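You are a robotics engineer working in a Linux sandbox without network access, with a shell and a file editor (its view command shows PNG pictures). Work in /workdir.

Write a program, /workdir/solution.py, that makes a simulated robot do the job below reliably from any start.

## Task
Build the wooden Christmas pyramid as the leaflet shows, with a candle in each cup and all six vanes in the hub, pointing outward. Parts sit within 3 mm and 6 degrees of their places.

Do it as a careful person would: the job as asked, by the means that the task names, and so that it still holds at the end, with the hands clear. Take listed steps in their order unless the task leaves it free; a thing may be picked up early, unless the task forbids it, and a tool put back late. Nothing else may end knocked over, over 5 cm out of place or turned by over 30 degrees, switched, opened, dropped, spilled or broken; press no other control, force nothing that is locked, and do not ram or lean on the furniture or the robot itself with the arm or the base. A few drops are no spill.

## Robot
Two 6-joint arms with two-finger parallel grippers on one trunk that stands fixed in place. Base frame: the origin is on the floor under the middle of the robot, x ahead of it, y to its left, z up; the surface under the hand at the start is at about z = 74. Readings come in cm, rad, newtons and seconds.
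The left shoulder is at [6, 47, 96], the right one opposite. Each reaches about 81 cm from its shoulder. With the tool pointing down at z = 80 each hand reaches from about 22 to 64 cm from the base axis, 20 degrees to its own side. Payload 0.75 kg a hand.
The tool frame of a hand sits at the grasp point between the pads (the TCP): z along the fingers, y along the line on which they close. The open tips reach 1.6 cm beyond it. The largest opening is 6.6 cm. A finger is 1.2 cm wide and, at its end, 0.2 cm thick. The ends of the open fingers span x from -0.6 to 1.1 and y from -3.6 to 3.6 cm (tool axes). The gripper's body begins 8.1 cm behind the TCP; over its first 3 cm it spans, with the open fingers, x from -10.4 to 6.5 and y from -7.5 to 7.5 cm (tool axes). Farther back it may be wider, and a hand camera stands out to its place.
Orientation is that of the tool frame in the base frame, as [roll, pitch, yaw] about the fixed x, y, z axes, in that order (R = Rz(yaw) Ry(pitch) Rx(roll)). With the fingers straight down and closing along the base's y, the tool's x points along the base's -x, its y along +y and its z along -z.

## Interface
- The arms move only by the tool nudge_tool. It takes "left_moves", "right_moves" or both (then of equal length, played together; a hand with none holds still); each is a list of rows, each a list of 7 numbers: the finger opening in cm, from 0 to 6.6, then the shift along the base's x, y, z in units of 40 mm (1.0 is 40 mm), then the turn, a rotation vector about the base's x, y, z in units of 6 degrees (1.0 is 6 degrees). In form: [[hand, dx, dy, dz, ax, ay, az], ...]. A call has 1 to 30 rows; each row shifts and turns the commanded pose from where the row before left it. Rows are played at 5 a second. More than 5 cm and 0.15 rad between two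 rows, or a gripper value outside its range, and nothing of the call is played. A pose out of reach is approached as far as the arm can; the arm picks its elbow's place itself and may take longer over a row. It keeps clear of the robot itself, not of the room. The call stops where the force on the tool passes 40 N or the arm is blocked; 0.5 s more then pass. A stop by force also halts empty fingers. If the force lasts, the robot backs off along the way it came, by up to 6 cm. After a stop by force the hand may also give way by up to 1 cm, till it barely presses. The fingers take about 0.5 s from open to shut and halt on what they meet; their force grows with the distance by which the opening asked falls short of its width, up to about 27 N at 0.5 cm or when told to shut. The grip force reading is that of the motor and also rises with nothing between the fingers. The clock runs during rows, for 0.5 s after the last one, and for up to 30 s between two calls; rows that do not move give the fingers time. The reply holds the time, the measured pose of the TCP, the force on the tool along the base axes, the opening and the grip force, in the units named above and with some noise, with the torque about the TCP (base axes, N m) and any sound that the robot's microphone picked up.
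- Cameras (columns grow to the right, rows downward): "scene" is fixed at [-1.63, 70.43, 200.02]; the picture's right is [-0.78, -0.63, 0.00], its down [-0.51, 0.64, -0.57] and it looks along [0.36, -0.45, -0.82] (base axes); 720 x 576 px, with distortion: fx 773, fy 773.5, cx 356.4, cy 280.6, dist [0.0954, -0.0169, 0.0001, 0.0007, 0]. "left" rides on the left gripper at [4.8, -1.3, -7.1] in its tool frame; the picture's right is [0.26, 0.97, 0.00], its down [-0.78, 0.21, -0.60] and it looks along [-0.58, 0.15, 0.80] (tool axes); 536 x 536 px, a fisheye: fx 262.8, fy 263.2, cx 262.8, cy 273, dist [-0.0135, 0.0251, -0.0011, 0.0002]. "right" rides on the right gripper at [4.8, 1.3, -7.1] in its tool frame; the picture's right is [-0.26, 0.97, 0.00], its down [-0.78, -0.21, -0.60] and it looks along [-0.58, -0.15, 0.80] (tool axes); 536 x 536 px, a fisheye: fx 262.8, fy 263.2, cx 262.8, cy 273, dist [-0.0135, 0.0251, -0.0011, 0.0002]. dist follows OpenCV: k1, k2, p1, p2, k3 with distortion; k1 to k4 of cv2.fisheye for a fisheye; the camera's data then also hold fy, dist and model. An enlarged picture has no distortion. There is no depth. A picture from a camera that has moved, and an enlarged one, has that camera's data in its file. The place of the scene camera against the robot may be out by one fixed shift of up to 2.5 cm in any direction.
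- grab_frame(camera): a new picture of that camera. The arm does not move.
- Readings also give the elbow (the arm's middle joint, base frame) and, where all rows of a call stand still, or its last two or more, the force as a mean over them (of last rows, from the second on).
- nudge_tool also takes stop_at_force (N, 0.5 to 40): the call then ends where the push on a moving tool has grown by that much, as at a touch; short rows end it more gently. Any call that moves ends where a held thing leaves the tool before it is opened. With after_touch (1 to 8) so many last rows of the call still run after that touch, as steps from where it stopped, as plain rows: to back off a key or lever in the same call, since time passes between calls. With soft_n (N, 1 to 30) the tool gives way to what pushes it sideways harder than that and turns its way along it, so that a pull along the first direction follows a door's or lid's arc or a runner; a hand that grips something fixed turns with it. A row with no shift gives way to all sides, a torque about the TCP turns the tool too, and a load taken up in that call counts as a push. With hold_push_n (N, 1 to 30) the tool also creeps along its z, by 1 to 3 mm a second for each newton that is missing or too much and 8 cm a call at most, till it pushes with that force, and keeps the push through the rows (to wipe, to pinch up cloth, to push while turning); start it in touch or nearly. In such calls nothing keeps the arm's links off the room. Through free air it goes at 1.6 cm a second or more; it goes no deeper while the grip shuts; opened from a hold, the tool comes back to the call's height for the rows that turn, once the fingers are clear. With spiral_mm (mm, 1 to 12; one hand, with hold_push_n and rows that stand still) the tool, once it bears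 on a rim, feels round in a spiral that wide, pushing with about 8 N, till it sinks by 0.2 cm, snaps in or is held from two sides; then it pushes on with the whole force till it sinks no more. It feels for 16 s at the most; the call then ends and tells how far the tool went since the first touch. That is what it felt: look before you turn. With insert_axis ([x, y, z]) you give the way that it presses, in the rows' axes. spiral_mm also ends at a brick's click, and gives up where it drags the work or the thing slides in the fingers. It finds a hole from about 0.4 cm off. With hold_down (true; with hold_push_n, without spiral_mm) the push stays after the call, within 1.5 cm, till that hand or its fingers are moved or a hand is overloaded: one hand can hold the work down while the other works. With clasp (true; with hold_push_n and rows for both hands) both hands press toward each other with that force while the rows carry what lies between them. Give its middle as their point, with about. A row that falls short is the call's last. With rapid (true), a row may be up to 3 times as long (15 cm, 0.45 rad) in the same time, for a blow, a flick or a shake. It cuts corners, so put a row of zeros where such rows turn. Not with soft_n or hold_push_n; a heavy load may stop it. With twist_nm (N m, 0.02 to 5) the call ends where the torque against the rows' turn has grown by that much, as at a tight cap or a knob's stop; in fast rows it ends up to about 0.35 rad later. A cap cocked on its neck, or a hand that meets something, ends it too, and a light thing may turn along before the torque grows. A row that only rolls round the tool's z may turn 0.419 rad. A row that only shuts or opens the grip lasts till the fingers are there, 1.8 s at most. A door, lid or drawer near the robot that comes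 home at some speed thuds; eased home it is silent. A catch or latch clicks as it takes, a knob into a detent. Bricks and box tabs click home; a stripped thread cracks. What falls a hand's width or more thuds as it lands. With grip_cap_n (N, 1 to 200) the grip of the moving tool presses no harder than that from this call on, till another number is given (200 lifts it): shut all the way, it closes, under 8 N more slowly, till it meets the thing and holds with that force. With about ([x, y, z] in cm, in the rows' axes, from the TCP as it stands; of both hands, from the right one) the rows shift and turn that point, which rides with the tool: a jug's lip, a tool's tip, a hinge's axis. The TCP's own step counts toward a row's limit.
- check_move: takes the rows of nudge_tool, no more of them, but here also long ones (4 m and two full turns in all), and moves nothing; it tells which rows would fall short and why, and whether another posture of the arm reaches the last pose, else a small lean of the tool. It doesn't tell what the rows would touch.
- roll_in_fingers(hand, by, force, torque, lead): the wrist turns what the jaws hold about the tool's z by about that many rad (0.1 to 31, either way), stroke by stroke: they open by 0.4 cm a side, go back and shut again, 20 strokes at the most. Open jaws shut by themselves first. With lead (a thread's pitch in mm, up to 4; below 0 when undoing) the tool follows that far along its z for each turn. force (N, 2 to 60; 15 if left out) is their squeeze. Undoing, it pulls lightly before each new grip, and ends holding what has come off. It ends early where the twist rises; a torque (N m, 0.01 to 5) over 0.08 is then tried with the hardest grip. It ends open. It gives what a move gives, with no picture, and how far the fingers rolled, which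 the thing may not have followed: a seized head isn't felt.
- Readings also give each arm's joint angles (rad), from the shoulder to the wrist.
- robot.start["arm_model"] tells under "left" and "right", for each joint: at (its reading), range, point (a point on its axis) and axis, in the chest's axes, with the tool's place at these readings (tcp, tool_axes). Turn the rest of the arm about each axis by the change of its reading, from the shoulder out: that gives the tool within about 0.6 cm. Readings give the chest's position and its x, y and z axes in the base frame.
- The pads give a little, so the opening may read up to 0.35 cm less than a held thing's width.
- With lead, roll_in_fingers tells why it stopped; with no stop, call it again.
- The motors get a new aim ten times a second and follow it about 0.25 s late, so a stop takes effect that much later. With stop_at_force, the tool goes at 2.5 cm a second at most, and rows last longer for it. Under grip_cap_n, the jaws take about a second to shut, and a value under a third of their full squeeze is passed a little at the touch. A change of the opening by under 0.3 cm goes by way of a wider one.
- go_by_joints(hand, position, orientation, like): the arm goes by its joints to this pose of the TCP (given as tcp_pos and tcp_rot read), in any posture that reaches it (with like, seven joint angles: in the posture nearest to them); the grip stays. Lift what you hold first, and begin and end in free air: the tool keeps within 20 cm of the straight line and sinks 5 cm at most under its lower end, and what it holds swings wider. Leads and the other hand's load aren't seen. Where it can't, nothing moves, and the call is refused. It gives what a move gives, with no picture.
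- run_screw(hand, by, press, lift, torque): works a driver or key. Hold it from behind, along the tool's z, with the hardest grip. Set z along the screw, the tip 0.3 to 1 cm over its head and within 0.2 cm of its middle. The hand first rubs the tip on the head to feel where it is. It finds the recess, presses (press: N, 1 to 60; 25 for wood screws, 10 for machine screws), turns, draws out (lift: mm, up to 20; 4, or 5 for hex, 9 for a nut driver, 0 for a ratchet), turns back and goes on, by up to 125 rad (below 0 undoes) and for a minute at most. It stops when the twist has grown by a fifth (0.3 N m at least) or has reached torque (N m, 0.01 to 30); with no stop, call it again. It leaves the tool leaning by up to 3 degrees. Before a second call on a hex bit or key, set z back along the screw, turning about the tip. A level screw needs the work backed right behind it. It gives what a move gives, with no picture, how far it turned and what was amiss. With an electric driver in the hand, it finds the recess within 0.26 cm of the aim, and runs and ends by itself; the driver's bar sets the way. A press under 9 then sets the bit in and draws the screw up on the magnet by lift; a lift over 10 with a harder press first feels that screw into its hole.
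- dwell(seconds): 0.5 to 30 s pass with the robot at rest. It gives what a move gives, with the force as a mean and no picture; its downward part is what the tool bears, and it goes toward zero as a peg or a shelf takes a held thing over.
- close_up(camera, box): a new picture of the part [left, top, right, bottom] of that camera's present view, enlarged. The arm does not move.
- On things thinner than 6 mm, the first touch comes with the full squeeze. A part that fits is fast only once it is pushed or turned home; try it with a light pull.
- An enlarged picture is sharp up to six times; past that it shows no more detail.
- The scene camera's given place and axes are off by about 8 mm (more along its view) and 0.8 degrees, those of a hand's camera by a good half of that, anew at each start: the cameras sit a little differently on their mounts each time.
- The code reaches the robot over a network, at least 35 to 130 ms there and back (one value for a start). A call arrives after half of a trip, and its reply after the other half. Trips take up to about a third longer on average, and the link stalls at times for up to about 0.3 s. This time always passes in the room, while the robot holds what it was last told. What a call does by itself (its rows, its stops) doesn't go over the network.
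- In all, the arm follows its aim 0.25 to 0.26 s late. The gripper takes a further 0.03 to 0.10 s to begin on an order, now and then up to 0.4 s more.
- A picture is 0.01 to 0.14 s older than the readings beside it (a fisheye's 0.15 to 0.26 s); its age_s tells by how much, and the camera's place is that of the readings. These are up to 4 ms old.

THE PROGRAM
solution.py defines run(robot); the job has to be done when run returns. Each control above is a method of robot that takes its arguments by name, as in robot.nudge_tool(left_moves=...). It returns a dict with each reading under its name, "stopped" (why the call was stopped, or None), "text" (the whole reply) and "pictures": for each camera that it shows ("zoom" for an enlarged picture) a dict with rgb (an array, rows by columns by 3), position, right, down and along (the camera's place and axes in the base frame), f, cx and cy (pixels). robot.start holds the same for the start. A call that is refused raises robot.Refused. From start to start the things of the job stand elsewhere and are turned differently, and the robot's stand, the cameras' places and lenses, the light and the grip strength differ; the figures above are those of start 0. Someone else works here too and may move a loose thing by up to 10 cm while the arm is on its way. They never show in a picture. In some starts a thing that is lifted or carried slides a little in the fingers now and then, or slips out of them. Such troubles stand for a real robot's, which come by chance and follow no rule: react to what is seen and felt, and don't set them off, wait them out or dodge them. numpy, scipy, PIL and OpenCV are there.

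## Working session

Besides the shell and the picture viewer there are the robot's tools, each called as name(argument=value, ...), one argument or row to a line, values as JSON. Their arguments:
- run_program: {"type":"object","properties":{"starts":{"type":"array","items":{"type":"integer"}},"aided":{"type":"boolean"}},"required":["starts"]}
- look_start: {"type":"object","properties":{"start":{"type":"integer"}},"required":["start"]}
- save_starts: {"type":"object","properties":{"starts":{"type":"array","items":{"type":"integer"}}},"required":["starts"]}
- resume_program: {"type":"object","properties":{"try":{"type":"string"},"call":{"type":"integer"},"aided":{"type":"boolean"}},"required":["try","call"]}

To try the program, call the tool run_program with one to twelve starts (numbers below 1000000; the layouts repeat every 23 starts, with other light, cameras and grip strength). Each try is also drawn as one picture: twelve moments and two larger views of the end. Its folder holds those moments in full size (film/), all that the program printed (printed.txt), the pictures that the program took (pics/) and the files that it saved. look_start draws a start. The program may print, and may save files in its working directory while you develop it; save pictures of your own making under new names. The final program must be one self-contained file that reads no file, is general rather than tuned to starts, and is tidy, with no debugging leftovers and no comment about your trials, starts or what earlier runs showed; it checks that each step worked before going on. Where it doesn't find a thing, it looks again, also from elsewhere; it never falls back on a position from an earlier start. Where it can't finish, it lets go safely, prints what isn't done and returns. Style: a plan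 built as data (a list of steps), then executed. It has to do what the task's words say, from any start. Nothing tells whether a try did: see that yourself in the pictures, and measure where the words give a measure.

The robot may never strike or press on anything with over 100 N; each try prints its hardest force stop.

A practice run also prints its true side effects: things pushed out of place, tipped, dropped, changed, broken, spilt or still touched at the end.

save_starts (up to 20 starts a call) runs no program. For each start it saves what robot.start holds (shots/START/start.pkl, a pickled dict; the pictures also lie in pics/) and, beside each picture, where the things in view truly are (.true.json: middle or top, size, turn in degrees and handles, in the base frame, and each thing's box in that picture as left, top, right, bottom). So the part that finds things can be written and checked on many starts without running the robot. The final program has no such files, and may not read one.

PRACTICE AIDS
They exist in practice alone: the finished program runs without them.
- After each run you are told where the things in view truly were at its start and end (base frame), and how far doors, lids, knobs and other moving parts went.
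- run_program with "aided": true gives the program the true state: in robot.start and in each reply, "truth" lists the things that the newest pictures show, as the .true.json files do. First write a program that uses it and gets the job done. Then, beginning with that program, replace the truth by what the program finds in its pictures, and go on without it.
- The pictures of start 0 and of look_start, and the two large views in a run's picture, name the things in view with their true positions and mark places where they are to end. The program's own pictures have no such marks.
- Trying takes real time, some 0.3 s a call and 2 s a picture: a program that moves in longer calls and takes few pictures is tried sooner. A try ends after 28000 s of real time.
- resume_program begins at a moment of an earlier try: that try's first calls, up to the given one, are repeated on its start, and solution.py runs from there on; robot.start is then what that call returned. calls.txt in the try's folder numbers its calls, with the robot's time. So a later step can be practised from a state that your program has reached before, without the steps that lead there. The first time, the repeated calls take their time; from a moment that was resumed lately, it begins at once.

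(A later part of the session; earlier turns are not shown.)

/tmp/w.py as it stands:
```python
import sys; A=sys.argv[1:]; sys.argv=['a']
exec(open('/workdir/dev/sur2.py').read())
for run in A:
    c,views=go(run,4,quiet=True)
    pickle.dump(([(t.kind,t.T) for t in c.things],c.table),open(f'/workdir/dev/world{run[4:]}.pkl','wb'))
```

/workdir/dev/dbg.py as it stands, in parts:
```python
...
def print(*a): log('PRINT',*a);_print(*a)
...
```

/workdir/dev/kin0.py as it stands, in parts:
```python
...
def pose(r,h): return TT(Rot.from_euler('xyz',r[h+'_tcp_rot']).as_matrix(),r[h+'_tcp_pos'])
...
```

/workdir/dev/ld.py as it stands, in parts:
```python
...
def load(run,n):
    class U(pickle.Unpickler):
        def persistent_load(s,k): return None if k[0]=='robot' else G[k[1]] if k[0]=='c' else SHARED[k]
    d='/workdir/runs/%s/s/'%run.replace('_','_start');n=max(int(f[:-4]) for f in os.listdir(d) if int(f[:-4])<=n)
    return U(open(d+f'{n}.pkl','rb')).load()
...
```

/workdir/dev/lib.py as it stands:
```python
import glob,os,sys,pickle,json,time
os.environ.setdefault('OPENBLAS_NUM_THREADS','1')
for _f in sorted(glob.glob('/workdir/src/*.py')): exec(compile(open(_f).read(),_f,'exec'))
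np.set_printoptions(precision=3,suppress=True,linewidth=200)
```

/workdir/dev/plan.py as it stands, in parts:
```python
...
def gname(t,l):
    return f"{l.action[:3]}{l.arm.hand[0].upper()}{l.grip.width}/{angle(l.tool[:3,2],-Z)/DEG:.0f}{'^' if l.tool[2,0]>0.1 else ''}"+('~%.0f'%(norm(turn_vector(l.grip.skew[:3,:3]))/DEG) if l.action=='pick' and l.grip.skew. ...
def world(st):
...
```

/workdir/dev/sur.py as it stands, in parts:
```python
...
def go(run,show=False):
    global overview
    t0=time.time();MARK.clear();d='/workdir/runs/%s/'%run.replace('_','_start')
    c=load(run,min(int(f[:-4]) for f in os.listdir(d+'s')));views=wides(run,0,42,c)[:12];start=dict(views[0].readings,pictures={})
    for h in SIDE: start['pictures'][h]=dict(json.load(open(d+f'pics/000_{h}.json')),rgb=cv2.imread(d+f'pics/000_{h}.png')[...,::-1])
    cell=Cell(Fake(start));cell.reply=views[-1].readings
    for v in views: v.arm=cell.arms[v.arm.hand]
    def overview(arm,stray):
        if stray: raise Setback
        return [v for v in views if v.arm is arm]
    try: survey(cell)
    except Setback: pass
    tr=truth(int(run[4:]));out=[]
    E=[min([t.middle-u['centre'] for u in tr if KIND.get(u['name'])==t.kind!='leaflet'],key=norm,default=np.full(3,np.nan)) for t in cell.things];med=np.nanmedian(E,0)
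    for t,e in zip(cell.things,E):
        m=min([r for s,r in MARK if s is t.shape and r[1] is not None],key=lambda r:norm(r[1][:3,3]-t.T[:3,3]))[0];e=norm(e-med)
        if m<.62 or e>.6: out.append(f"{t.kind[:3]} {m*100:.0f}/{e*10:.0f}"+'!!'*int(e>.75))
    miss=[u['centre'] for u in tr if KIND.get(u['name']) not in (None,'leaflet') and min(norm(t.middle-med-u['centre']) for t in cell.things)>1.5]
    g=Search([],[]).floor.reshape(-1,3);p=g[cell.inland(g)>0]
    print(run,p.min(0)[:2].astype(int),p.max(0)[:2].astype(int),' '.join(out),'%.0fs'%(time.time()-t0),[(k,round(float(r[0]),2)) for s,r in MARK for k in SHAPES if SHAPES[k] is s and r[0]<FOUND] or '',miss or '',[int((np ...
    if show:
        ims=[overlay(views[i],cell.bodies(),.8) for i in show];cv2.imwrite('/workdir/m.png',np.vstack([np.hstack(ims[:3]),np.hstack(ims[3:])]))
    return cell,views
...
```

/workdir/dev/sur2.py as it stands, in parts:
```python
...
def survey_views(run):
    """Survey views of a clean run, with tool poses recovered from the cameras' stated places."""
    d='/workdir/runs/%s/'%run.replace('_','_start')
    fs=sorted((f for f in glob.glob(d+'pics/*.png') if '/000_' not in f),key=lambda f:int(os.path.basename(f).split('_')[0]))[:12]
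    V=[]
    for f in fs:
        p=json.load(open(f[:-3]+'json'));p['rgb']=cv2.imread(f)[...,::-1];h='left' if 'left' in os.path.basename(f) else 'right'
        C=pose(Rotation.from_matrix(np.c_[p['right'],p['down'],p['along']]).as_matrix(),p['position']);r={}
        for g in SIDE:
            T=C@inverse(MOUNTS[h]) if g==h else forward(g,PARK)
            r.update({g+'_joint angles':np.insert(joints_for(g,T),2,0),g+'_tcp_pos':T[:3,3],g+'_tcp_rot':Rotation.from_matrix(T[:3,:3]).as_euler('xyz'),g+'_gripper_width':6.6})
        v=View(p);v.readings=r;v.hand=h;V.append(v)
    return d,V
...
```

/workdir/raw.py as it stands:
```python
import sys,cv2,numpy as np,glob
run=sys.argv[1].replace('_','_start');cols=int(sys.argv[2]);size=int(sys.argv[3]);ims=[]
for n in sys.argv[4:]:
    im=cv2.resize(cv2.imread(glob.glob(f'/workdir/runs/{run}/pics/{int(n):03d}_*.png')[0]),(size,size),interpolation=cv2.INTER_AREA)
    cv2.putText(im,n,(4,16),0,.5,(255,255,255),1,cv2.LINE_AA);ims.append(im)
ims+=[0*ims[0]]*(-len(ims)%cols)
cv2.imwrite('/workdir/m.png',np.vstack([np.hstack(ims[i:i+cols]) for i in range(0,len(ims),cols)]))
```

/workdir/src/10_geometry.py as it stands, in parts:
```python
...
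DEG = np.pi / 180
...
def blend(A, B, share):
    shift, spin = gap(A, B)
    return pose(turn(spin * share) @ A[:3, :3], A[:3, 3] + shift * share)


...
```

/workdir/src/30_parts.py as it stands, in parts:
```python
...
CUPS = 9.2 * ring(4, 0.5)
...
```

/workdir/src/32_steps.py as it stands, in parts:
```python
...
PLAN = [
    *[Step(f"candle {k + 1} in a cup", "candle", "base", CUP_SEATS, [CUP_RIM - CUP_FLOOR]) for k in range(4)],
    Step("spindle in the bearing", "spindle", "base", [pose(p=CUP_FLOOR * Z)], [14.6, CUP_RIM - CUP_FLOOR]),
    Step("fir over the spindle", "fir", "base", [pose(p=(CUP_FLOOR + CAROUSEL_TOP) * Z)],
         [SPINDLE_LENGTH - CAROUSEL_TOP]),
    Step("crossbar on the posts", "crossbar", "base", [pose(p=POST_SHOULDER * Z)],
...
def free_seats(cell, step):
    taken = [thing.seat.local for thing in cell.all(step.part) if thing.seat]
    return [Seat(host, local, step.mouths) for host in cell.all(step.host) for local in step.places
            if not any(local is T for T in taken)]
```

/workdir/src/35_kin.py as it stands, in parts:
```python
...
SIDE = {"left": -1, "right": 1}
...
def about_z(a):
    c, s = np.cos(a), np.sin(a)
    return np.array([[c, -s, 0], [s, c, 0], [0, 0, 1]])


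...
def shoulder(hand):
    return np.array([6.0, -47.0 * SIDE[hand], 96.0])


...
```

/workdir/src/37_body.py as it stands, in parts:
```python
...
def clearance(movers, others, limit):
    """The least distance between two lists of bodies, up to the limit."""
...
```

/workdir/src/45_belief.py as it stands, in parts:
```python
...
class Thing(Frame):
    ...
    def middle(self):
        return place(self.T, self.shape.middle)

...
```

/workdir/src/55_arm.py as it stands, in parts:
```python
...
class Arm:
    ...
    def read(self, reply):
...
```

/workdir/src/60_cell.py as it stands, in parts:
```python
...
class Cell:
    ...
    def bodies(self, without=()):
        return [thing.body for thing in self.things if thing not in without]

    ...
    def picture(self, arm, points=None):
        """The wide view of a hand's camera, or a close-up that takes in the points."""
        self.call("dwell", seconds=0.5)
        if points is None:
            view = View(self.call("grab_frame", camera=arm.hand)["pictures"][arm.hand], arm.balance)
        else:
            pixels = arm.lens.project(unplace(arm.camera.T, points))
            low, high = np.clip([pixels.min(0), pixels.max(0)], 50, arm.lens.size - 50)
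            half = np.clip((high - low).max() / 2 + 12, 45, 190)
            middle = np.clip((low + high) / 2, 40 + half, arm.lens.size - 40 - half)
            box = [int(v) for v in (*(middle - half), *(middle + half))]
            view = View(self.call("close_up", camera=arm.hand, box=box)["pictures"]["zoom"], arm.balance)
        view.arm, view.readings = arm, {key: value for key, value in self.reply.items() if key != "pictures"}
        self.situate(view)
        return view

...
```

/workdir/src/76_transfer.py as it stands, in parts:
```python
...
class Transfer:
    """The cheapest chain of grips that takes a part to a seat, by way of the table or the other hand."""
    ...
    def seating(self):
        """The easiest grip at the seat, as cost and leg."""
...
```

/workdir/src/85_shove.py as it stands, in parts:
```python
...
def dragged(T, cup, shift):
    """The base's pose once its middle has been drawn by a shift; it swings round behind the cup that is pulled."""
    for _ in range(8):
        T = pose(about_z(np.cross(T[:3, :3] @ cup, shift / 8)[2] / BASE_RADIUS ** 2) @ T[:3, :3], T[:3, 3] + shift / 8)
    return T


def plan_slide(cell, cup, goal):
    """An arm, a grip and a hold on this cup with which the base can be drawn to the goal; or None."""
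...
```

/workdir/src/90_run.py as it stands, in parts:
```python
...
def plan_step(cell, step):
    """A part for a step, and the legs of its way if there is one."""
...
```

View /workdir/runs/033_start212/film.png

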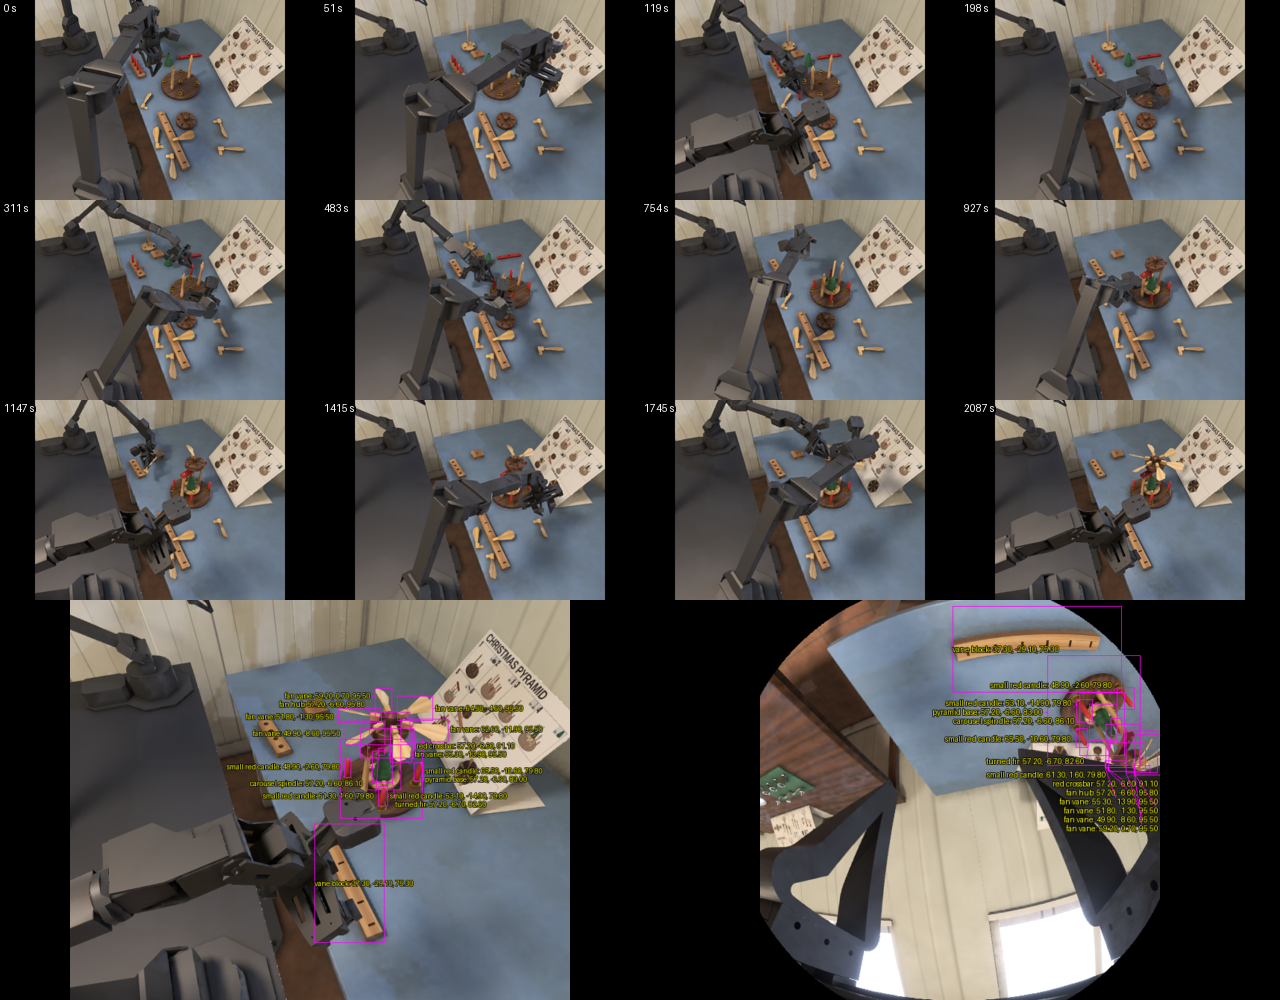

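run_program(
  starts=[219,220,221,222,223,224,225,226,227,228,229,230],
)

```text
start 219: the program ran to its end; ended at 1826 s after 1250 calls; force stops 0; side effects: none; picture: runs/034_start219/film.png
truly, at the start (base frame, cm): pyramid base middle [50.2, 2.2, 83.0], turned -100.0 degrees; small red candle middle [34.3, 36.8, 78.1], turned -87.0 degrees; small red candle middle [34.5, 32.8, 78.1], turned -87.0 degrees; small red candle middle [34.7, 28.8, 78.1], turned -87.0 degrees; small red candle middle [34.9, 24.8, 78.1], turned -87.0 degrees; carousel spindle middle [46.4, 41.3, 83.9], turned 80.0 degrees; turned fir middle [43.3, 22.7, 78.0], turned 42.0 degrees; red crossbar middle [73.9, 32.3, 74.6], turned -40.0 degrees; fan hub middle [54.8, -20.3, 76.6], turned 129.0 degrees; fan vane middle [42.0, -13.9, 75.0], turned -31.0 degrees; fan vane middle [31.4, -31.2, 75.0], turned -106.0 degrees; fan vane middle [65.3, -20.1, 75.0], turned 89.0 degrees; fan vane middle [41.2, -31.5, 76.6], turned 0.0 degrees; fan vane middle [54.5, -38.5, 75.0], turned 159.0 degrees; fan vane middle [55.5, -53.7, 75.0], turned 24.0 degrees; vane block middle [37.0, -29.0, 75.3], turned -90.0 degrees
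truly, at the end (base frame, cm): pyramid base middle [50.3, 2.2, 83.0], turned -99.0 degrees; small red candle middle [55.7, -5.2, 79.8], turned -148.0 degrees; small red candle middle [44.9, 9.7, 79.8], turned -130.0 degrees; small red candle middle [57.8, 7.5, 79.8], turned 96.0 degrees; small red candle middle [42.8, -3.1, 79.8], turned 45.0 degrees; carousel spindle middle [50.3, 2.2, 86.1], turned -17.0 degrees; turned fir middle [50.3, 2.2, 82.6], turned 145.0 degrees; red crossbar middle [50.4, 2.2, 91.1], turned -99.0 degrees; fan hub middle [50.4, 2.2, 95.8], turned -104.0 degrees; fan vane middle [52.3, 9.6, 95.5], turned 74.0 degrees; fan vane middle [44.9, 7.5, 95.5], turned 136.0 degrees; fan vane middle [48.6, -5.1, 95.5], turned -104.0 degrees; fan vane middle [43.1, 0.1, 95.5], turned -164.0 degrees; fan vane middle [57.7, 4.3, 95.4], turned 16.0 degrees; fan vane middle [55.8, -3.1, 95.5], turned -44.0 degrees; candle block middle [34.8, 30.9, 75.0], turned -88.0 degrees
Setback: the spindle is not where it was
Setback: the right arm stopped in row 5 (right hand): the held thing left the tool; the commanded pose is now the measured one
The pyramid is built.

start 220: the program ran to its end; ended at 1803 s after 1182 calls; force stops 0; side effects: none; picture: runs/034_start220/film.png
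truly, at the start (base frame, cm): pyramid base middle [55.5, -1.4, 83.0], turned 106.0 degrees; small red candle middle [33.7, 28.2, 78.1], turned -83.0 degrees; small red candle middle [34.1, 24.2, 78.1], turned -83.0 degrees; small red candle middle [34.6, 20.2, 78.1], turned -83.0 degrees; small red candle middle [35.0, 16.2, 78.1], turned -83.0 degrees; carousel spindle middle [65.6, 33.2, 83.4], turned -29.0 degrees; turned fir middle [36.7, -2.7, 78.0], turned 6.0 degrees; red crossbar middle [62.3, 16.8, 74.6], turned 10.0 degrees; fan hub middle [63.1, -25.6, 76.6], turned 24.0 degrees; fan vane middle [47.0, -27.7, 75.0], turned 75.0 degrees; fan vane middle [35.4, -17.5, 75.0], turned 59.0 degrees; fan vane middle [40.0, -57.2, 75.0], turned -162.0 degrees; fan vane middle [64.3, -38.4, 75.0], turned -46.0 degrees; fan vane middle [46.2, -44.1, 75.0], turned 80.0 degrees; fan vane middle [54.1, -41.1, 75.0], turned -93.0 degrees; vane block middle [37.1, -32.3, 75.3], turned -99.0 degrees
truly, at the end (base frame, cm): pyramid base middle [51.1, -0.1, 83.0], turned 85.0 degrees; small red candle middle [44.1, -6.0, 79.8], turned 160.0 degrees; small red candle middle [58.2, 5.8, 79.8], turned 10.0 degrees; small red candle middle [45.2, 7.0, 79.8], turned -98.0 degrees; small red candle middle [57.1, -7.1, 79.8], turned -94.0 degrees; carousel spindle middle [51.1, -0.1, 86.1], turned -70.0 degrees; turned fir middle [51.2, -0.1, 82.6], turned 85.0 degrees; red crossbar middle [51.1, -0.1, 91.1], turned -95.0 degrees; fan hub middle [51.1, -0.1, 95.8], turned 80.0 degrees; fan vane middle [43.9, -2.4, 95.5], turned -163.0 degrees; fan vane middle [45.4, 4.9, 95.5], turned 140.0 degrees; fan vane middle [49.7, -7.5, 95.5], turned -100.0 degrees; fan vane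 middle [58.3, 2.3, 95.5], turned 18.0 degrees; fan vane middle [56.9, -5.0, 95.5], turned -41.0 degrees; fan vane middle [52.5, 7.4, 95.5], turned 80.0 degrees; vane block middle [37.1, -32.3, 75.3], turned -99.0 degrees
The pyramid is built.

start 221: the program ran to its end; ended at 1456 s after 987 calls; force stops 0; side effects: none; picture: runs/034_start221/film.png
truly, at the start (base frame, cm): pyramid base middle [40.2, 11.8, 83.0], turned -74.0 degrees; small red candle middle [30.1, 44.4, 78.1], turned -83.0 degrees; small red candle middle [30.6, 40.4, 78.1], turned -83.0 degrees; small red candle middle [31.1, 36.5, 78.1], turned -83.0 degrees; small red candle middle [31.6, 32.5, 78.1], turned -83.0 degrees; carousel spindle middle [61.9, 51.2, 83.4], turned 171.0 degrees; turned fir middle [42.2, 47.6, 78.0], turned -52.0 degrees; red crossbar middle [59.2, 19.0, 74.6], turned 99.0 degrees; fan hub middle [55.9, -9.1, 76.6], turned -85.0 degrees; fan vane middle [44.4, -7.6, 75.0], turned -12.0 degrees; fan vane middle [32.3, -45.8, 75.0], turned -96.0 degrees; fan vane middle [35.4, -17.4, 76.6], turned 3.0 degrees; fan vane middle [47.2, -19.3, 75.0], turned 23.0 degrees; fan vane middle [57.7, -29.2, 75.0], turned 20.0 degrees; fan vane middle [44.0, -36.3, 75.0], turned -34.0 degrees; candle block middle [30.8, 38.4, 75.0], turned -83.0 degrees
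truly, at the end (base frame, cm): pyramid base middle [40.2, 11.8, 83.0], turned -74.0 degrees; small red candle middle [32.2, 16.3, 79.8], turned 165.0 degrees; small red candle middle [35.7, 3.8, 79.8], turned -163.0 degrees; small red candle middle [48.2, 7.2, 79.8], turned 46.0 degrees; small red candle middle [44.7, 19.8, 79.8], turned -89.0 degrees; carousel spindle middle [40.2, 11.8, 86.1], turned 75.0 degrees; turned fir middle [40.2, 11.8, 82.6], turned -152.0 degrees; red crossbar middle [40.2, 11.9, 91.1], turned 106.0 degrees; fan hub middle [40.2, 11.8, 95.8], turned -163.0 degrees; fan vane middle [47.5, 13.9, 95.5], turned 15.0 degrees; fan vane middle [34.7, 17.0, 95.5], turned 137.0 degrees; fan vane middle [38.4, 4.4, 95.5], turned -104.0 degrees; fan vane middle [45.8, 6.6, 95.5], turned -43.0 degrees; fan vane middle [33.0, 9.6, 95.5], turned -163.0 degrees; fan vane middle [42.2, 19.1, 95.5], turned 74.0 degrees; candle block middle [30.8, 38.5, 75.0], turned -84.0 degrees
The pyramid is built.

start 222: the program ran to its end; ended at 1918 s after 1298 calls; force stops 0; side effects: none; picture: runs/034_start222/film.png
truly, at the start (base frame, cm): pyramid base middle [54.4, 6.8, 83.0], turned 1.0 degrees; small red candle middle [35.3, 42.2, 78.1], turned -83.0 degrees; small red candle middle [35.7, 38.3, 78.1], turned -83.0 degrees; small red candle middle [36.2, 34.3, 78.1], turned -83.0 degrees; small red candle middle [36.6, 30.3, 78.1], turned -83.0 degrees; carousel spindle middle [69.5, 44.1, 83.9], turned -14.0 degrees; turned fir middle [55.8, 26.3, 78.0], turned 130.0 degrees; red crossbar middle [71.2, 28.2, 74.6], turned -48.0 degrees; fan hub middle [54.2, -16.5, 76.6], turned -66.0 degrees; fan vane middle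 [37.2, -3.5, 75.0], turned -132.0 degrees; fan vane middle [34.8, 16.9, 75.0], turned 165.0 degrees; fan vane middle [42.7, -29.3, 75.0], turned 85.0 degrees; fan vane middle [54.1, -40.1, 75.0], turned -9.0 degrees; fan vane middle [32.2, -22.6, 75.0], turned -98.0 degrees; fan vane middle [54.0, -35.8, 75.0], turned 172.0 degrees; vane block middle [37.0, -24.0, 75.3], turned -90.0 degrees
truly, at the end (base frame, cm): pyramid base middle [52.1, 6.3, 83.0], turned -8.0 degrees; small red candle middle [46.6, 13.6, 79.8], turned -38.0 degrees; small red candle middle [59.5, 11.8, 79.8], turned 158.0 degrees; small red candle middle [57.6, -1.1, 79.8], turned 6.0 degrees; small red candle middle [44.8, 0.7, 79.8], turned 118.0 degrees; carousel spindle middle [52.1, 6.3, 86.1], turned 7.0 degrees; turned fir middle [52.1, 6.3, 82.6], turned -6.0 degrees; red crossbar middle [52.2, 6.2, 91.1], turned -8.0 degrees; fan hub middle [52.1, 6.3, 95.8], turned 132.0 degrees; fan vane middle [57.2, 0.7, 95.5], turned -48.0 degrees; fan vane middle [54.4, 13.5, 95.5], turned 72.0 degrees; fan vane middle [59.5, 7.9, 95.5], turned 12.0 degrees; fan vane middle [47.0, 12.0, 95.5], turned 132.0 degrees; fan vane middle [49.8, -0.9, 95.5], turned -107.0 degrees; fan vane middle [44.7, 4.6, 95.5], turned -165.0 degrees; candle block middle [36.2, 36.2, 75.0], turned -84.0 degrees
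Setback: the left arm stopped in row 1 (left hand): the held thing left the tool; the commanded pose is now the measured one
Setback: the vane is far from its way in
The pyramid is built.

start 223: the program ran to its end; ended at 1552 s after 1057 calls; force stops 0; side effects: none; picture: runs/034_start223/film.png
truly, at the start (base frame, cm): pyramid base middle [47.0, 5.0, 83.0], turned -90.0 degrees; small red candle middle [27.3, 33.6, 78.1], turned -82.0 degrees; small red candle middle [27.9, 29.7, 78.1], turned -82.0 degrees; small red candle middle [28.4, 25.7, 78.1], turned -82.0 degrees; small red candle middle [29.0, 21.8, 78.1], turned -82.0 degrees; carousel spindle middle [40.2, 24.2, 83.9], turned -150.0 degrees; turned fir middle [63.6, 12.7, 78.0], turned 80.0 degrees; red crossbar middle [67.2, 33.2, 74.6], turned 17.0 degrees; fan hub middle [57.9, -19.6, 76.6], turned 51.0 degrees; fan vane middle [30.1, 1.9, 75.0], turned -137.0 degrees; fan vane middle [46.8, -13.8, 75.0], turned -82.0 degrees; fan vane middle [62.1, -31.8, 75.0], turned -36.0 degrees; fan vane middle [35.4, -25.0, 76.6], turned 2.0 degrees; fan vane middle [48.5, -32.8, 75.0], turned -30.0 degrees; fan vane middle [35.7, -35.0, 76.6], turned 2.0 degrees; vane block middle [31.1, -22.6, 75.3], turned -88.0 degrees
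truly, at the end (base frame, cm): pyramid base middle [47.0, 5.0, 83.0], turned -90.0 degrees; small red candle middle [40.5, 11.5, 79.8], turned 178.0 degrees; small red candle middle [53.6, -1.5, 79.8], turned -75.0 degrees; small red candle middle [40.5, -1.6, 79.8], turned -164.0 degrees; small red candle middle [53.6, 11.5, 79.8], turned 61.0 degrees; carousel spindle middle [47.1, 4.9, 86.1], turned 175.0 degrees; turned fir middle [47.1, 4.9, 82.6], turned 130.0 degrees; red crossbar middle [47.1, 5.0, 91.1], turned -90.0 degrees; fan hub middle [47.0, 4.9, 95.8], turned -111.0 degrees; fan vane middle [42.4, 10.9, 95.5], turned 127.0 degrees; fan vane middle [49.7, 12.0, 95.5], turned 69.0 degrees; fan vane middle [54.5, 6.1, 95.5], turned 9.0 degrees; fan vane middle [44.3, -2.2, 95.5], turned -111.0 degrees; fan vane middle [51.8, -1.0, 95.5], turned -51.0 degrees; fan vane middle [39.5, 3.8, 95.5], turned -171.0 degrees; candle block middle [28.2, 27.7, 75.0], turned -82.0 degrees
Setback: the jaws missed the vane
The pyramid is built.

start 224: the program ran to its end; ended at 2182 s after 1468 calls; force stops 0; side effects: none; picture: runs/034_start224/film.png
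truly, at the start (base frame, cm): pyramid base middle [59.5, 6.6, 83.0], turned 89.0 degrees; small red candle middle [39.5, 41.6, 78.1], turned -86.0 degrees; small red candle middle [39.8, 37.6, 78.1], turned -86.0 degrees; small red candle middle [40.1, 33.7, 78.1], turned -86.0 degrees; small red candle middle [40.4, 29.7, 78.1], turned -86.0 degrees; carousel spindle middle [50.5, 35.0, 84.4], turned -98.0 degrees; turned fir middle [58.2, 23.2, 78.0], turned -99.0 degrees; red crossbar middle [66.7, 34.4, 74.6], turned -89.0 degrees; fan hub middle [63.0, -12.2, 76.6], turned 170.0 degrees; fan vane middle [49.2, -12.6, 76.6], turned -3.0 degrees; fan vane middle [51.7, -22.2, 75.0], turned -10.0 degrees; fan vane middle [38.0, -18.1, 75.0], turned -101.0 degrees; fan vane middle [72.8, -29.6, 75.0], turned 169.0 degrees; fan vane middle [38.1, 6.5, 75.0], turned 51.0 degrees; fan vane middle [47.7, -47.2, 75.0], turned -128.0 degrees; vane block middle [44.3, -24.9, 75.3], turned -93.0 degrees
truly, at the end (base frame, cm): pyramid base middle [52.6, 1.1, 83.0], turned 84.0 degrees; small red candle middle [59.8, 6.8, 79.8], turned -37.0 degrees; small red candle middle [58.3, -6.1, 79.8], turned -65.0 degrees; small red candle middle [45.4, -4.7, 79.8], turned 144.0 degrees; small red candle middle [46.9, 8.3, 79.8], turned -84.0 degrees; carousel spindle middle [52.5, 1.0, 86.1], turned -15.0 degrees; turned fir middle [52.5, 1.0, 82.6], turned -140.0 degrees; red crossbar middle [52.6, 1.1, 91.1], turned -96.0 degrees; fan hub middle [52.6, 1.1, 95.8], turned -98.0 degrees; fan vane middle [46.6, 5.8, 95.5], turned 142.0 degrees; fan vane middle [53.8, 8.5, 95.5], turned 79.0 degrees; fan vane middle [59.6, 3.9, 95.5], turned 22.0 degrees; fan vane middle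 [51.5, -6.4, 95.5], turned -98.0 degrees; fan vane middle [58.5, -3.6, 95.5], turned -38.0 degrees; fan vane middle [45.5, -1.8, 95.5], turned -158.0 degrees; candle block middle [39.8, 35.7, 75.0], turned -85.0 degrees
Setback: the vane is not where it was
The pyramid is built.

start 225: the program ran to its end; ended at 2132 s after 1382 calls; force stops 1, the hardest at 40 N; side effects: pyr vane block tipped; picture: runs/034_start225/film.png
truly, at the start (base frame, cm): pyramid base middle [52.0, -5.0, 83.0], turned -90.0 degrees; small red candle middle [34.9, 28.7, 78.1], turned -90.0 degrees; small red candle middle [35.0, 24.7, 78.1], turned -90.0 degrees; small red candle middle [35.0, 20.7, 78.1], turned -90.0 degrees; small red candle middle [35.0, 16.7, 78.1], turned -90.0 degrees; carousel spindle middle [49.7, 33.5, 83.4], turned 138.0 degrees; turned fir middle [36.0, 2.2, 78.0], turned -19.0 degrees; red crossbar middle [65.8, 16.1, 74.6], turned 142.0 degrees; fan hub middle [61.9, -24.2, 76.6], turned -158.0 degrees; fan vane middle [40.1, -21.4, 76.6], turned 13.0 degrees; fan vane middle [41.2, -26.3, 76.6], turned 13.0 degrees; fan vane middle [60.2, -40.2, 75.0], turned 33.0 degrees; fan vane middle [43.4, -36.0, 76.6], turned 13.0 degrees; fan vane middle [33.6, -8.4, 75.0], turned 18.0 degrees; fan vane middle [37.5, -55.0, 75.0], turned 136.0 degrees; vane block middle [38.8, -34.5, 75.3], turned -77.0 degrees
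truly, at the end (base frame, cm): pyramid base middle [52.1, -4.9, 83.0], turned -90.0 degrees; small red candle middle [58.5, 1.5, 79.8], turned 105.0 degrees; small red candle middle [58.6, -11.4, 79.8], turned -108.0 degrees; small red candle middle [45.6, 1.6, 79.8], turned -150.0 degrees; small red candle middle [45.6, -11.5, 79.8], turned 134.0 degrees; carousel spindle middle [52.1, -4.9, 86.1], turned 37.0 degrees; turned fir middle [52.1, -4.9, 82.6], turned -130.0 degrees; red crossbar middle [52.1, -4.9, 91.1], turned 90.0 degrees; fan hub middle [52.1, -5.0, 95.8], turned 79.0 degrees; fan vane middle [50.7, -12.4, 95.5], turned -101.0 degrees; fan vane middle [46.3, -0.1, 95.5], turned 139.0 degrees; fan vane middle [59.3, -2.5, 95.5], turned 19.0 degrees; fan vane middle [45.0, -7.6, 95.5], turned -160.0 degrees; fan vane middle [53.5, 2.5, 95.5], turned 79.0 degrees; fan vane middle [57.8, -9.9, 95.5], turned -41.0 degrees; vane block middle [31.4, -39.6, 75.3], turned -74.0 degrees
Setback: the right arm has met something
Setback: the right arm stopped in row 1 (right hand): the force on the tool passed its limit at 40 N (the readings are from after the stop); the commanded pose is now the measured one
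Setback: the base is nowhere to be seen
Setback: the base is not where it was
Setback: the vane is far from its way in
The pyramid is built.

start 226: the program ran to its end; ended at 969 s after 382 calls; force stops 0; side effects: none; picture: runs/034_start226/film.png
truly, at the start (base frame, cm): pyramid base middle [56.5, 1.6, 83.0], turned -114.0 degrees; small red candle middle [34.4, 27.4, 78.1], turned -92.0 degrees; small red candle middle [34.3, 23.4, 78.1], turned -92.0 degrees; small red candle middle [34.2, 19.4, 78.1], turned -92.0 degrees; small red candle middle [34.1, 15.4, 78.1], turned -92.0 degrees; carousel spindle middle [65.5, 34.7, 83.4], turned -60.0 degrees; turned fir middle [36.1, 7.4, 78.0], turned -179.0 degrees; red crossbar middle [44.7, 30.4, 74.6], turned -83.0 degrees; fan hub middle [57.0, -20.6, 76.6], turned 88.0 degrees; fan vane middle [32.1, -7.0, 75.0], turned 152.0 degrees; fan vane middle [41.2, -21.5, 76.6], turned 0.0 degrees; fan vane middle [47.0, -33.2, 75.0], turned 53.0 degrees; fan vane middle [66.4, -32.1, 75.0], turned 111.0 degrees; fan vane middle [30.1, -24.8, 75.0], turned 81.0 degrees; fan vane middle [44.7, -48.0, 75.0], turned -168.0 degrees; vane block middle [37.0, -29.0, 75.3], turned -90.0 degrees
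truly, at the end (base frame, cm): pyramid base middle [53.0, 6.6, 83.0], turned -119.0 degrees; small red candle middle [34.4, 27.4, 78.1], turned -92.0 degrees; small red candle middle [34.3, 23.4, 78.1], turned -92.0 degrees; small red candle middle [34.2, 19.4, 78.1], turned -92.0 degrees; small red candle middle [34.1, 15.4, 78.1], turned -92.0 degrees; carousel spindle middle [65.5, 34.7, 83.4], turned -60.0 degrees; turned fir middle [36.1, 7.4, 78.0], turned -179.0 degrees; red crossbar middle [44.7, 30.4, 74.6], turned -83.0 degrees; fan hub middle [57.0, -20.6, 76.6], turned 88.0 degrees; fan vane middle [32.1, -7.0, 75.0], turned 152.0 degrees; fan vane middle [41.2, -21.5, 76.6], turned 0.0 degrees; fan vane middle [47.0, -33.2, 75.0], turned 53.0 degrees; fan vane middle [66.4, -32.1, 75.0], turned 111.0 degrees; fan vane middle [30.1, -24.8, 75.0], turned 81.0 degrees; fan vane middle [44.7, -48.0, 75.0], turned -168.0 degrees; vane block middle [37.0, -29.0, 75.3], turned -90.0 degrees
Setback: the base is not where it was
Setback: the candle is not where it was
Setback: the candle is not where it was
Setback: the candle is not where it was
Setback: the candle is not where it was
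Setback: the candle is not where it was
Setback: the candle is not where it was
Setback: the candle is not where it was
Setback: the candle is not where it was
Setback: the candle is not where it was
Setback: the candle is not where it was
Setback: the candle is not where it was
Setback: the candle is not where it was
Setback: the candle is not where it was
Setback: the candle is not where it was
Setback: the candle is not where it was
Setback: the candle is not where it was
Setback: the candle is not where it was
Setback: the candle is not where it was
Setback: the candle is not where it was
Setback: the candle is not where it was
Setback: the candle is not where it was
Setback: the candle is not where it was
Setback: the candle is not where it was
Setback: the candle is not where it was
Not done: candle 1 in a cup, candle 2 in a cup, candle 3 in a cup, candle 4 in a cup, spindle in the bearing, fir over the spindle, crossbar on the posts, hub on the spindle, vane 1 in the hub, vane 2 in the hub, vane 3 in the hub, vane 4 in the hub, vane 5 in the hub, vane 6 in the hub

start 227: the program ran to its end; ended at 1952 s after 1302 calls; force stops 0; side effects: none; picture: runs/034_start227/film.png
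truly, at the start (base frame, cm): pyramid base middle [54.0, -0.8, 83.0], turned -8.0 degrees; small red candle middle [34.5, 28.3, 78.1], turned -73.0 degrees; small red candle middle [35.7, 24.5, 78.1], turned -73.0 degrees; small red candle middle [36.9, 20.7, 78.1], turned -73.0 degrees; small red candle middle [38.1, 16.9, 78.1], turned -73.0 degrees; carousel spindle middle [56.9, 42.6, 83.4], turned 111.0 degrees; turned fir middle [48.9, 21.1, 78.0], turned -47.0 degrees; red crossbar middle [69.4, 27.4, 74.6], turned 100.0 degrees; fan hub middle [58.7, -22.9, 76.6], turned 164.0 degrees; fan vane middle [32.8, -13.9, 75.0], turned -154.0 degrees; fan vane middle [61.1, -38.3, 75.0], turned 78.0 degrees; fan vane middle [43.7, -57.4, 75.0], turned 167.0 degrees; fan vane middle [45.7, -23.1, 75.0], turned 72.0 degrees; fan vane middle [34.6, -3.0, 75.0], turned 39.0 degrees; fan vane middle [54.1, -37.3, 75.0], turned -128.0 degrees; candle block middle [36.3, 22.6, 75.0], turned -73.0 degrees
truly, at the end (base frame, cm): pyramid base middle [54.1, -0.9, 83.0], turned -8.0 degrees; small red candle middle [48.5, 6.5, 79.8], turned -53.0 degrees; small red candle middle [61.4, 4.7, 79.8], turned 157.0 degrees; small red candle middle [59.6, -8.2, 79.8], turned -113.0 degrees; small red candle middle [46.7, -6.4, 79.8], turned 35.0 degrees; carousel spindle middle [54.1, -0.8, 86.1], turned -15.0 degrees; turned fir middle [54.1, -0.8, 82.6], turned -111.0 degrees; red crossbar middle [54.1, -0.9, 91.1], turned -8.0 degrees; fan hub middle [54.1, -0.9, 95.8], turned -52.0 degrees; fan vane middle [49.3, 5.0, 95.5], turned 129.0 degrees; fan vane middle [51.5, -8.0, 95.5], turned -109.0 degrees; fan vane middle [58.8, -6.8, 95.5], turned -51.0 degrees; fan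 vane middle [61.6, 0.3, 95.5], turned 8.0 degrees; fan vane middle [56.9, 6.2, 95.5], turned 68.0 degrees; fan vane middle [46.6, -1.9, 95.5], turned -172.0 degrees; vane block middle [37.0, -29.0, 75.3], turned -90.0 degrees
Setback: the vane has moved
Setback: the jaws missed the vane
Setback: the jaws missed the vane
The pyramid is built.

start 228: the program ran to its end; ended at 1808 s after 1239 calls; force stops 0; side effects: none; picture: runs/034_start228/film.png
truly, at the start (base frame, cm): pyramid base middle [49.8, -5.7, 83.0], turned 80.0 degrees; small red candle middle [34.0, 30.8, 78.1], turned -94.0 degrees; small red candle middle [33.8, 26.8, 78.1], turned -94.0 degrees; small red candle middle [33.5, 22.8, 78.1], turned -94.0 degrees; small red candle middle [33.2, 18.8, 78.1], turned -94.0 degrees; carousel spindle middle [47.4, 25.5, 84.4], turned -96.0 degrees; turned fir middle [39.2, 39.4, 78.0], turned -53.0 degrees; red crossbar middle [53.8, 16.6, 74.6], turned 178.0 degrees; fan hub middle [30.4, -12.1, 76.6], turned 85.0 degrees; fan vane middle [25.5, -27.8, 75.0], turned 87.0 degrees; fan vane middle [30.5, 1.7, 75.0], turned -62.0 degrees; fan vane middle [53.9, -57.6, 75.0], turned -129.0 degrees; fan vane middle [41.0, -41.9, 75.0], turned -178.0 degrees; fan vane middle [50.8, -25.6, 75.0], turned 100.0 degrees; fan vane middle [28.1, -48.5, 75.0], turned -92.0 degrees; vane block middle [32.0, -34.0, 75.3], turned -90.0 degrees
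truly, at the end (base frame, cm): pyramid base middle [46.3, -6.7, 83.0], turned 72.0 degrees; small red candle middle [42.1, 1.5, 79.8], turned -64.0 degrees; small red candle middle [54.5, -2.4, 79.8], turned 102.0 degrees; small red candle middle [50.5, -14.8, 79.8], turned -34.0 degrees; small red candle middle [38.1, -10.9, 79.8], turned 102.0 degrees; carousel spindle middle [46.3, -6.6, 86.1], turned 33.0 degrees; turned fir middle [46.2, -6.7, 82.6], turned 84.0 degrees; red crossbar middle [46.3, -6.7, 91.1], turned 72.0 degrees; fan hub middle [46.3, -6.6, 95.8], turned -178.0 degrees; fan vane middle [50.3, -13.1, 95.5], turned -57.0 degrees; fan vane middle [38.7, -6.8, 95.5], turned -178.0 degrees; fan vane middle [49.9, 0.0, 95.5], turned 62.0 degrees; fan vane middle [42.9, -13.4, 95.5], turned -116.0 degrees; fan vane middle [53.9, -6.4, 95.5], turned 2.0 degrees; fan vane middle [42.3, -0.2, 95.5], turned 122.0 degrees; vane block middle [32.3, -34.0, 75.3], turned -89.0 degrees
The pyramid is built.

start 229: the program ran to its end; ended at 2012 s after 1360 calls; force stops 0; side effects: none; picture: runs/034_start229/film.png
truly, at the start (base frame, cm): pyramid base middle [51.4, 0.7, 83.0], turned -93.0 degrees; small red candle middle [33.3, 27.8, 78.1], turned -95.0 degrees; small red candle middle [32.9, 23.8, 78.1], turned -95.0 degrees; small red candle middle [32.6, 19.9, 78.1], turned -95.0 degrees; small red candle middle [32.2, 15.9, 78.1], turned -95.0 degrees; carousel spindle middle [47.0, 20.4, 83.9], turned -72.0 degrees; turned fir middle [41.5, 42.7, 78.0], turned 41.0 degrees; red crossbar middle [66.5, 22.6, 74.6], turned 86.0 degrees; fan hub middle [62.7, -29.6, 76.6], turned 7.0 degrees; fan vane middle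 [32.7, -46.7, 75.0], turned -93.0 degrees; fan vane middle [34.1, -9.5, 75.0], turned -139.0 degrees; fan vane middle [31.2, 4.6, 75.0], turned 76.0 degrees; fan vane middle [62.9, -17.8, 75.0], turned -21.0 degrees; fan vane middle [41.2, -36.5, 76.6], turned 0.0 degrees; fan vane middle [54.3, -44.0, 75.0], turned 144.0 degrees; vane block middle [37.0, -29.0, 75.3], turned -90.0 degrees
truly, at the end (base frame, cm): pyramid base middle [51.4, 0.7, 83.0], turned -93.0 degrees; small red candle middle [58.2, 6.8, 79.8], turned -48.0 degrees; small red candle middle [44.6, -5.5, 79.8], turned 161.0 degrees; small red candle middle [57.6, -6.1, 79.8], turned -108.0 degrees; small red candle middle [45.3, 7.5, 79.8], turned -94.0 degrees; carousel spindle middle [51.4, 0.7, 86.1], turned 43.0 degrees; turned fir middle [51.4, 0.7, 82.6], turned 176.0 degrees; red crossbar middle [51.4, 0.7, 91.1], turned 87.0 degrees; fan hub middle [51.4, 0.7, 95.8], turned 157.0 degrees; fan vane middle [44.4, 3.6, 95.5], turned 159.0 degrees; fan vane middle [57.5, 5.2, 95.5], turned 37.0 degrees; fan vane middle [58.4, -2.3, 95.5], turned -23.0 degrees; fan vane middle [52.3, -6.8, 95.5], turned -83.0 degrees; fan vane middle [50.5, 8.3, 95.5], turned 97.0 degrees; fan vane middle [45.4, -3.9, 95.5], turned -143.0 degrees; vane block middle [37.1, -29.0, 75.3], turned -90.0 degrees
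Setback: the crossbar is not where it was
The pyramid is built.

start 230: the program ran to its end; ended at 1658 s after 1150 calls; force stops 0; side effects: none; picture: runs/034_start230/film.png
truly, at the start (base frame, cm): pyramid base middle [51.9, 6.3, 83.0], turned -102.0 degrees; small red candle middle [35.3, 35.8, 78.1], turned -97.0 degrees; small red candle middle [34.8, 31.8, 78.1], turned -97.0 degrees; small red candle middle [34.3, 27.9, 78.1], turned -97.0 degrees; small red candle middle [33.8, 23.9, 78.1], turned -97.0 degrees; carousel spindle middle [43.1, 35.7, 83.4], turned -73.0 degrees; turned fir middle [60.2, 24.9, 78.0], turned -69.0 degrees; red crossbar middle [69.0, 39.8, 74.6], turned 152.0 degrees; fan hub middle [55.5, -17.7, 76.6], turned -89.0 degrees; fan vane middle [41.2, -11.1, 76.6], turned -2.0 degrees; fan vane middle [41.1, -16.1, 76.6], turned -2.0 degrees; fan vane middle [58.9, -28.5, 75.0], turned 35.0 degrees; fan vane middle [31.7, -28.4, 75.9], turned -62.0 degrees; fan vane middle [47.2, -30.5, 75.0], turned -23.0 degrees; fan vane middle [46.9, -46.0, 75.0], turned 50.0 degrees; candle block middle [34.6, 29.9, 75.0], turned -97.0 degrees
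truly, at the end (base frame, cm): pyramid base middle [52.0, 6.3, 83.0], turned -102.0 degrees; small red candle middle [59.7, 11.3, 79.8], turned -56.0 degrees; small red candle middle [44.2, 1.3, 79.8], turned -175.0 degrees; small red candle middle [56.9, -1.4, 79.8], turned -177.0 degrees; small red candle middle [47.0, 14.1, 79.8], turned -118.0 degrees; carousel spindle middle [52.0, 6.3, 86.1], turned 110.0 degrees; turned fir middle [52.0, 6.3, 82.6], turned -2.0 degrees; red crossbar middle [52.0, 6.3, 91.1], turned 78.0 degrees; fan hub middle [52.0, 6.3, 95.8], turned 103.0 degrees; fan vane middle [46.5, 1.1, 95.5], turned -136.0 degrees; fan vane middle [44.7, 8.6, 95.5], turned 163.0 degrees; fan vane middle [57.6, 11.4, 95.5], turned 42.0 degrees; fan vane middle [50.5, 13.7, 95.5], turned 101.0 degrees; fan vane middle [53.7, -1.1, 95.5], turned -77.0 degrees; fan vane middle [59.2, 4.1, 95.5], turned -17.0 degrees; candle block middle [34.6, 29.7, 75.0], turned -97.0 degrees
The pyramid is built.
```

```bash
cd /workdir; ls runs/034_start226/pics/*.png | sed 's/.*\///;s/.png//' | sort -n | sed -n '16,60p' | tr '\n' ' '; sed -n '40,125p' runs/034_start226/calls.txt | awk '{printf "%s:%s%s ",$1,substr($4,1,1),($4=="nudge_tool"?"@"int($2):"")}'
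```

```text
056_zoom 058_left 060_right 068_left 072_left 078_left 082_left 086_left 089_left 093_left 096_left 100_left 103_left 107_left 111_left 115_left 118_left 123_left 128_left 131_left 135_left 138_left 143_left 146_left 150_left 153_left 158_left 163_left 167_left 171_left 175_left 179_left 182_left 186_left 191_left 195_left 200_left 204_left 209_left 212_left 215_left 219_left 222_left 225_left 228_left 40:g 41:n@88 42:n@93 43:d 44:c 45:d 46:g 47:d 48:g 49:n@102 50:n@104 51:n@106 52:n@110 53:d 54:g 55:n@117 56:d 57:g 58:n@126 59:n@132 60:d 61:g 62:n@139 63:d 64:g 65:n@147 66:d 67:g 68:n@153 69:d 70:g 71:n@160 72:d 73:g 74:n@167 75:d 76:g 77:n@177 78:d 79:g 80:n@183 81:d 82:g 83:n@189 84:d 85:g 86:n@197 87:n@197 88:d 89:g 90:n@206 91:d 92:g 93:n@213 94:d 95:g 96:n@221 97:n@223 98:d 99:g 100:n@231 101:n@232 102:d 103:g 104:n@241 105:d 106:g 107:n@247 108:d 109:g 110:n@252 111:d 112:g 113:n@260 114:n@261 115:d 116:g 117:n@270 118:d 119:g 120:n@278 121:d 122:g 123:n@285 124:d 125:g 
```

```bash
cd /workdir && python3 raw.py 034_226 4 380 7 56 58 60 68 72 78 82
```

```text
(no output)
```

View /workdir/m.png

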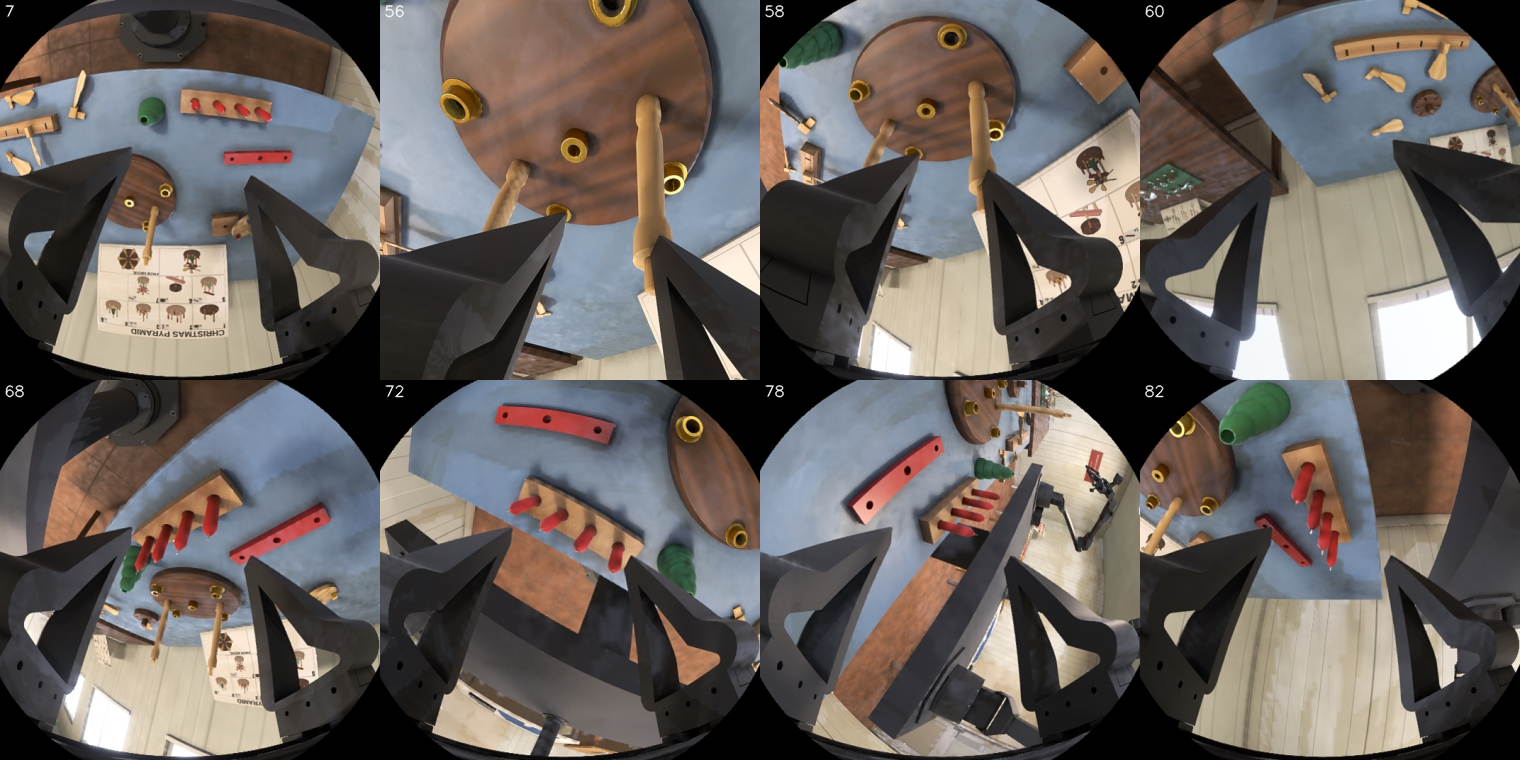

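```bash
cd /workdir && python3 /tmp/w.py 034_226; cat > /tmp/p.py <<'E'
__name__='x';exec(open('/workdir/dev/plan.py').read())
cell=world('226');b=cell.kit[0];print(b.middle,[(t.kind,t.middle[:2].round()) for t in cell.things if t.kind in('fir','leaflet','stand','holder')])
b.local=pose(about_z(-119*DEG),b.T[:3,3]+[-3.5,5,0]);b.origin=b.T
step=PLAN[0];t,legs=plan_step(cell,step);print(legs and [gname(t,l) for l in legs])
for s in free_seats(cell,step):
    T=Transfer(cell,t,[s]);print(s.T[:3,3],[norm((s.T[:3,3]-shoulder(h))[:2]).round(1) for h in SIDE],T.costs['seat'].min(),T.seating()[0])
here=b.T;others=cell.bodies([b])
for distance, heading, k in product((4.0, 8, 12), (180, 140, 220), range(4)):
    cup=CUPS[k];T=dragged(here,cup,distance*about_z(heading*DEG)[:,0])
    cl=clearance([(b.shape, blend(here, T, share)) for share in (0.3, 0.6, 1)],others,1.0)
    if cl>0.8:
        b.local=T;c=max(Transfer(cell,t,[s]).seating()[0] for s in free_seats(cell,step));b.local=here
        print(distance,heading,k,'%.1f'%cl,'%.1f'%c,bool(plan_slide(cell,cup,T)))
E
python3 /tmp/p.py
```

```text
[57.017  1.832 83.052] [('leaflet', array([86.,  8.])), ('fir', array([37.,  8.])), ('holder', array([35., 22.])), ('stand', array([66., 26.]))]
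[]
[56.071 -2.009 76.202] [np.float64(70.1), np.float64(67.3)] 0.24684524536132812 0.24684524536132812
[62.378  9.37  76.202] [np.float64(67.8), np.float64(79.7)] 0.29756200313568115 inf
[50.999 15.678 76.202] [np.float64(54.8), np.float64(77.2)] 0.0003379483532626182 0.0003379483532626182
[44.691  4.298 76.202] [np.float64(57.6), np.float64(64.3)] 0.00013678616960532963 0.00013678616960532963
4.0 220 1 0.9 inf False
4.0 220 3 0.9 1.5 True
```

```bash
cd /workdir && cat > dev/tl.py <<'E'
"""tl.py RUN from to: calls with picture numbers and camera places."""
import sys,glob,os,json
d='/workdir/runs/%s/'%sys.argv[1].replace('_','_start');a,b=map(int,sys.argv[2:4])
fs=iter(sorted((f for f in glob.glob(d+'pics/*.png') if '/000_' not in f),key=lambda f:int(os.path.basename(f).split('_')[0])));out=[];n=0
for l in open(d+'calls.txt'):
    w=l.split()
    if w[-1] in('close_up','grab_frame'):
        f=next(fs);p=json.load(open(f[:-3]+'json'))['position']
        if a<=int(w[0])<=b and (len(sys.argv)<5 or w[-1]=='grab_frame'): out.append('n'*(n>0)+(str(n) if n>1 else '')+f" {w[0]}@{float(w[1]):.0f}=#{os.path.basename(f).replace('_','')[:-4].lstrip('0').rstrip('oomefight')}({p[0]:.0f},{p[1]:.0f},{p[2]:.0f})")
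        n=0
    n+=w[-1]=='nudge_tool'
print(*out)
E
ls runs/034_start225/film
```

```text
00_0s.png
01_54s.png
02_109s.png
03_201s.png
04_329s.png
05_506s.png
06_730s.png
07_904s.png
08_1120s.png
09_1461s.png
10_1802s.png
11_2132s.png
```

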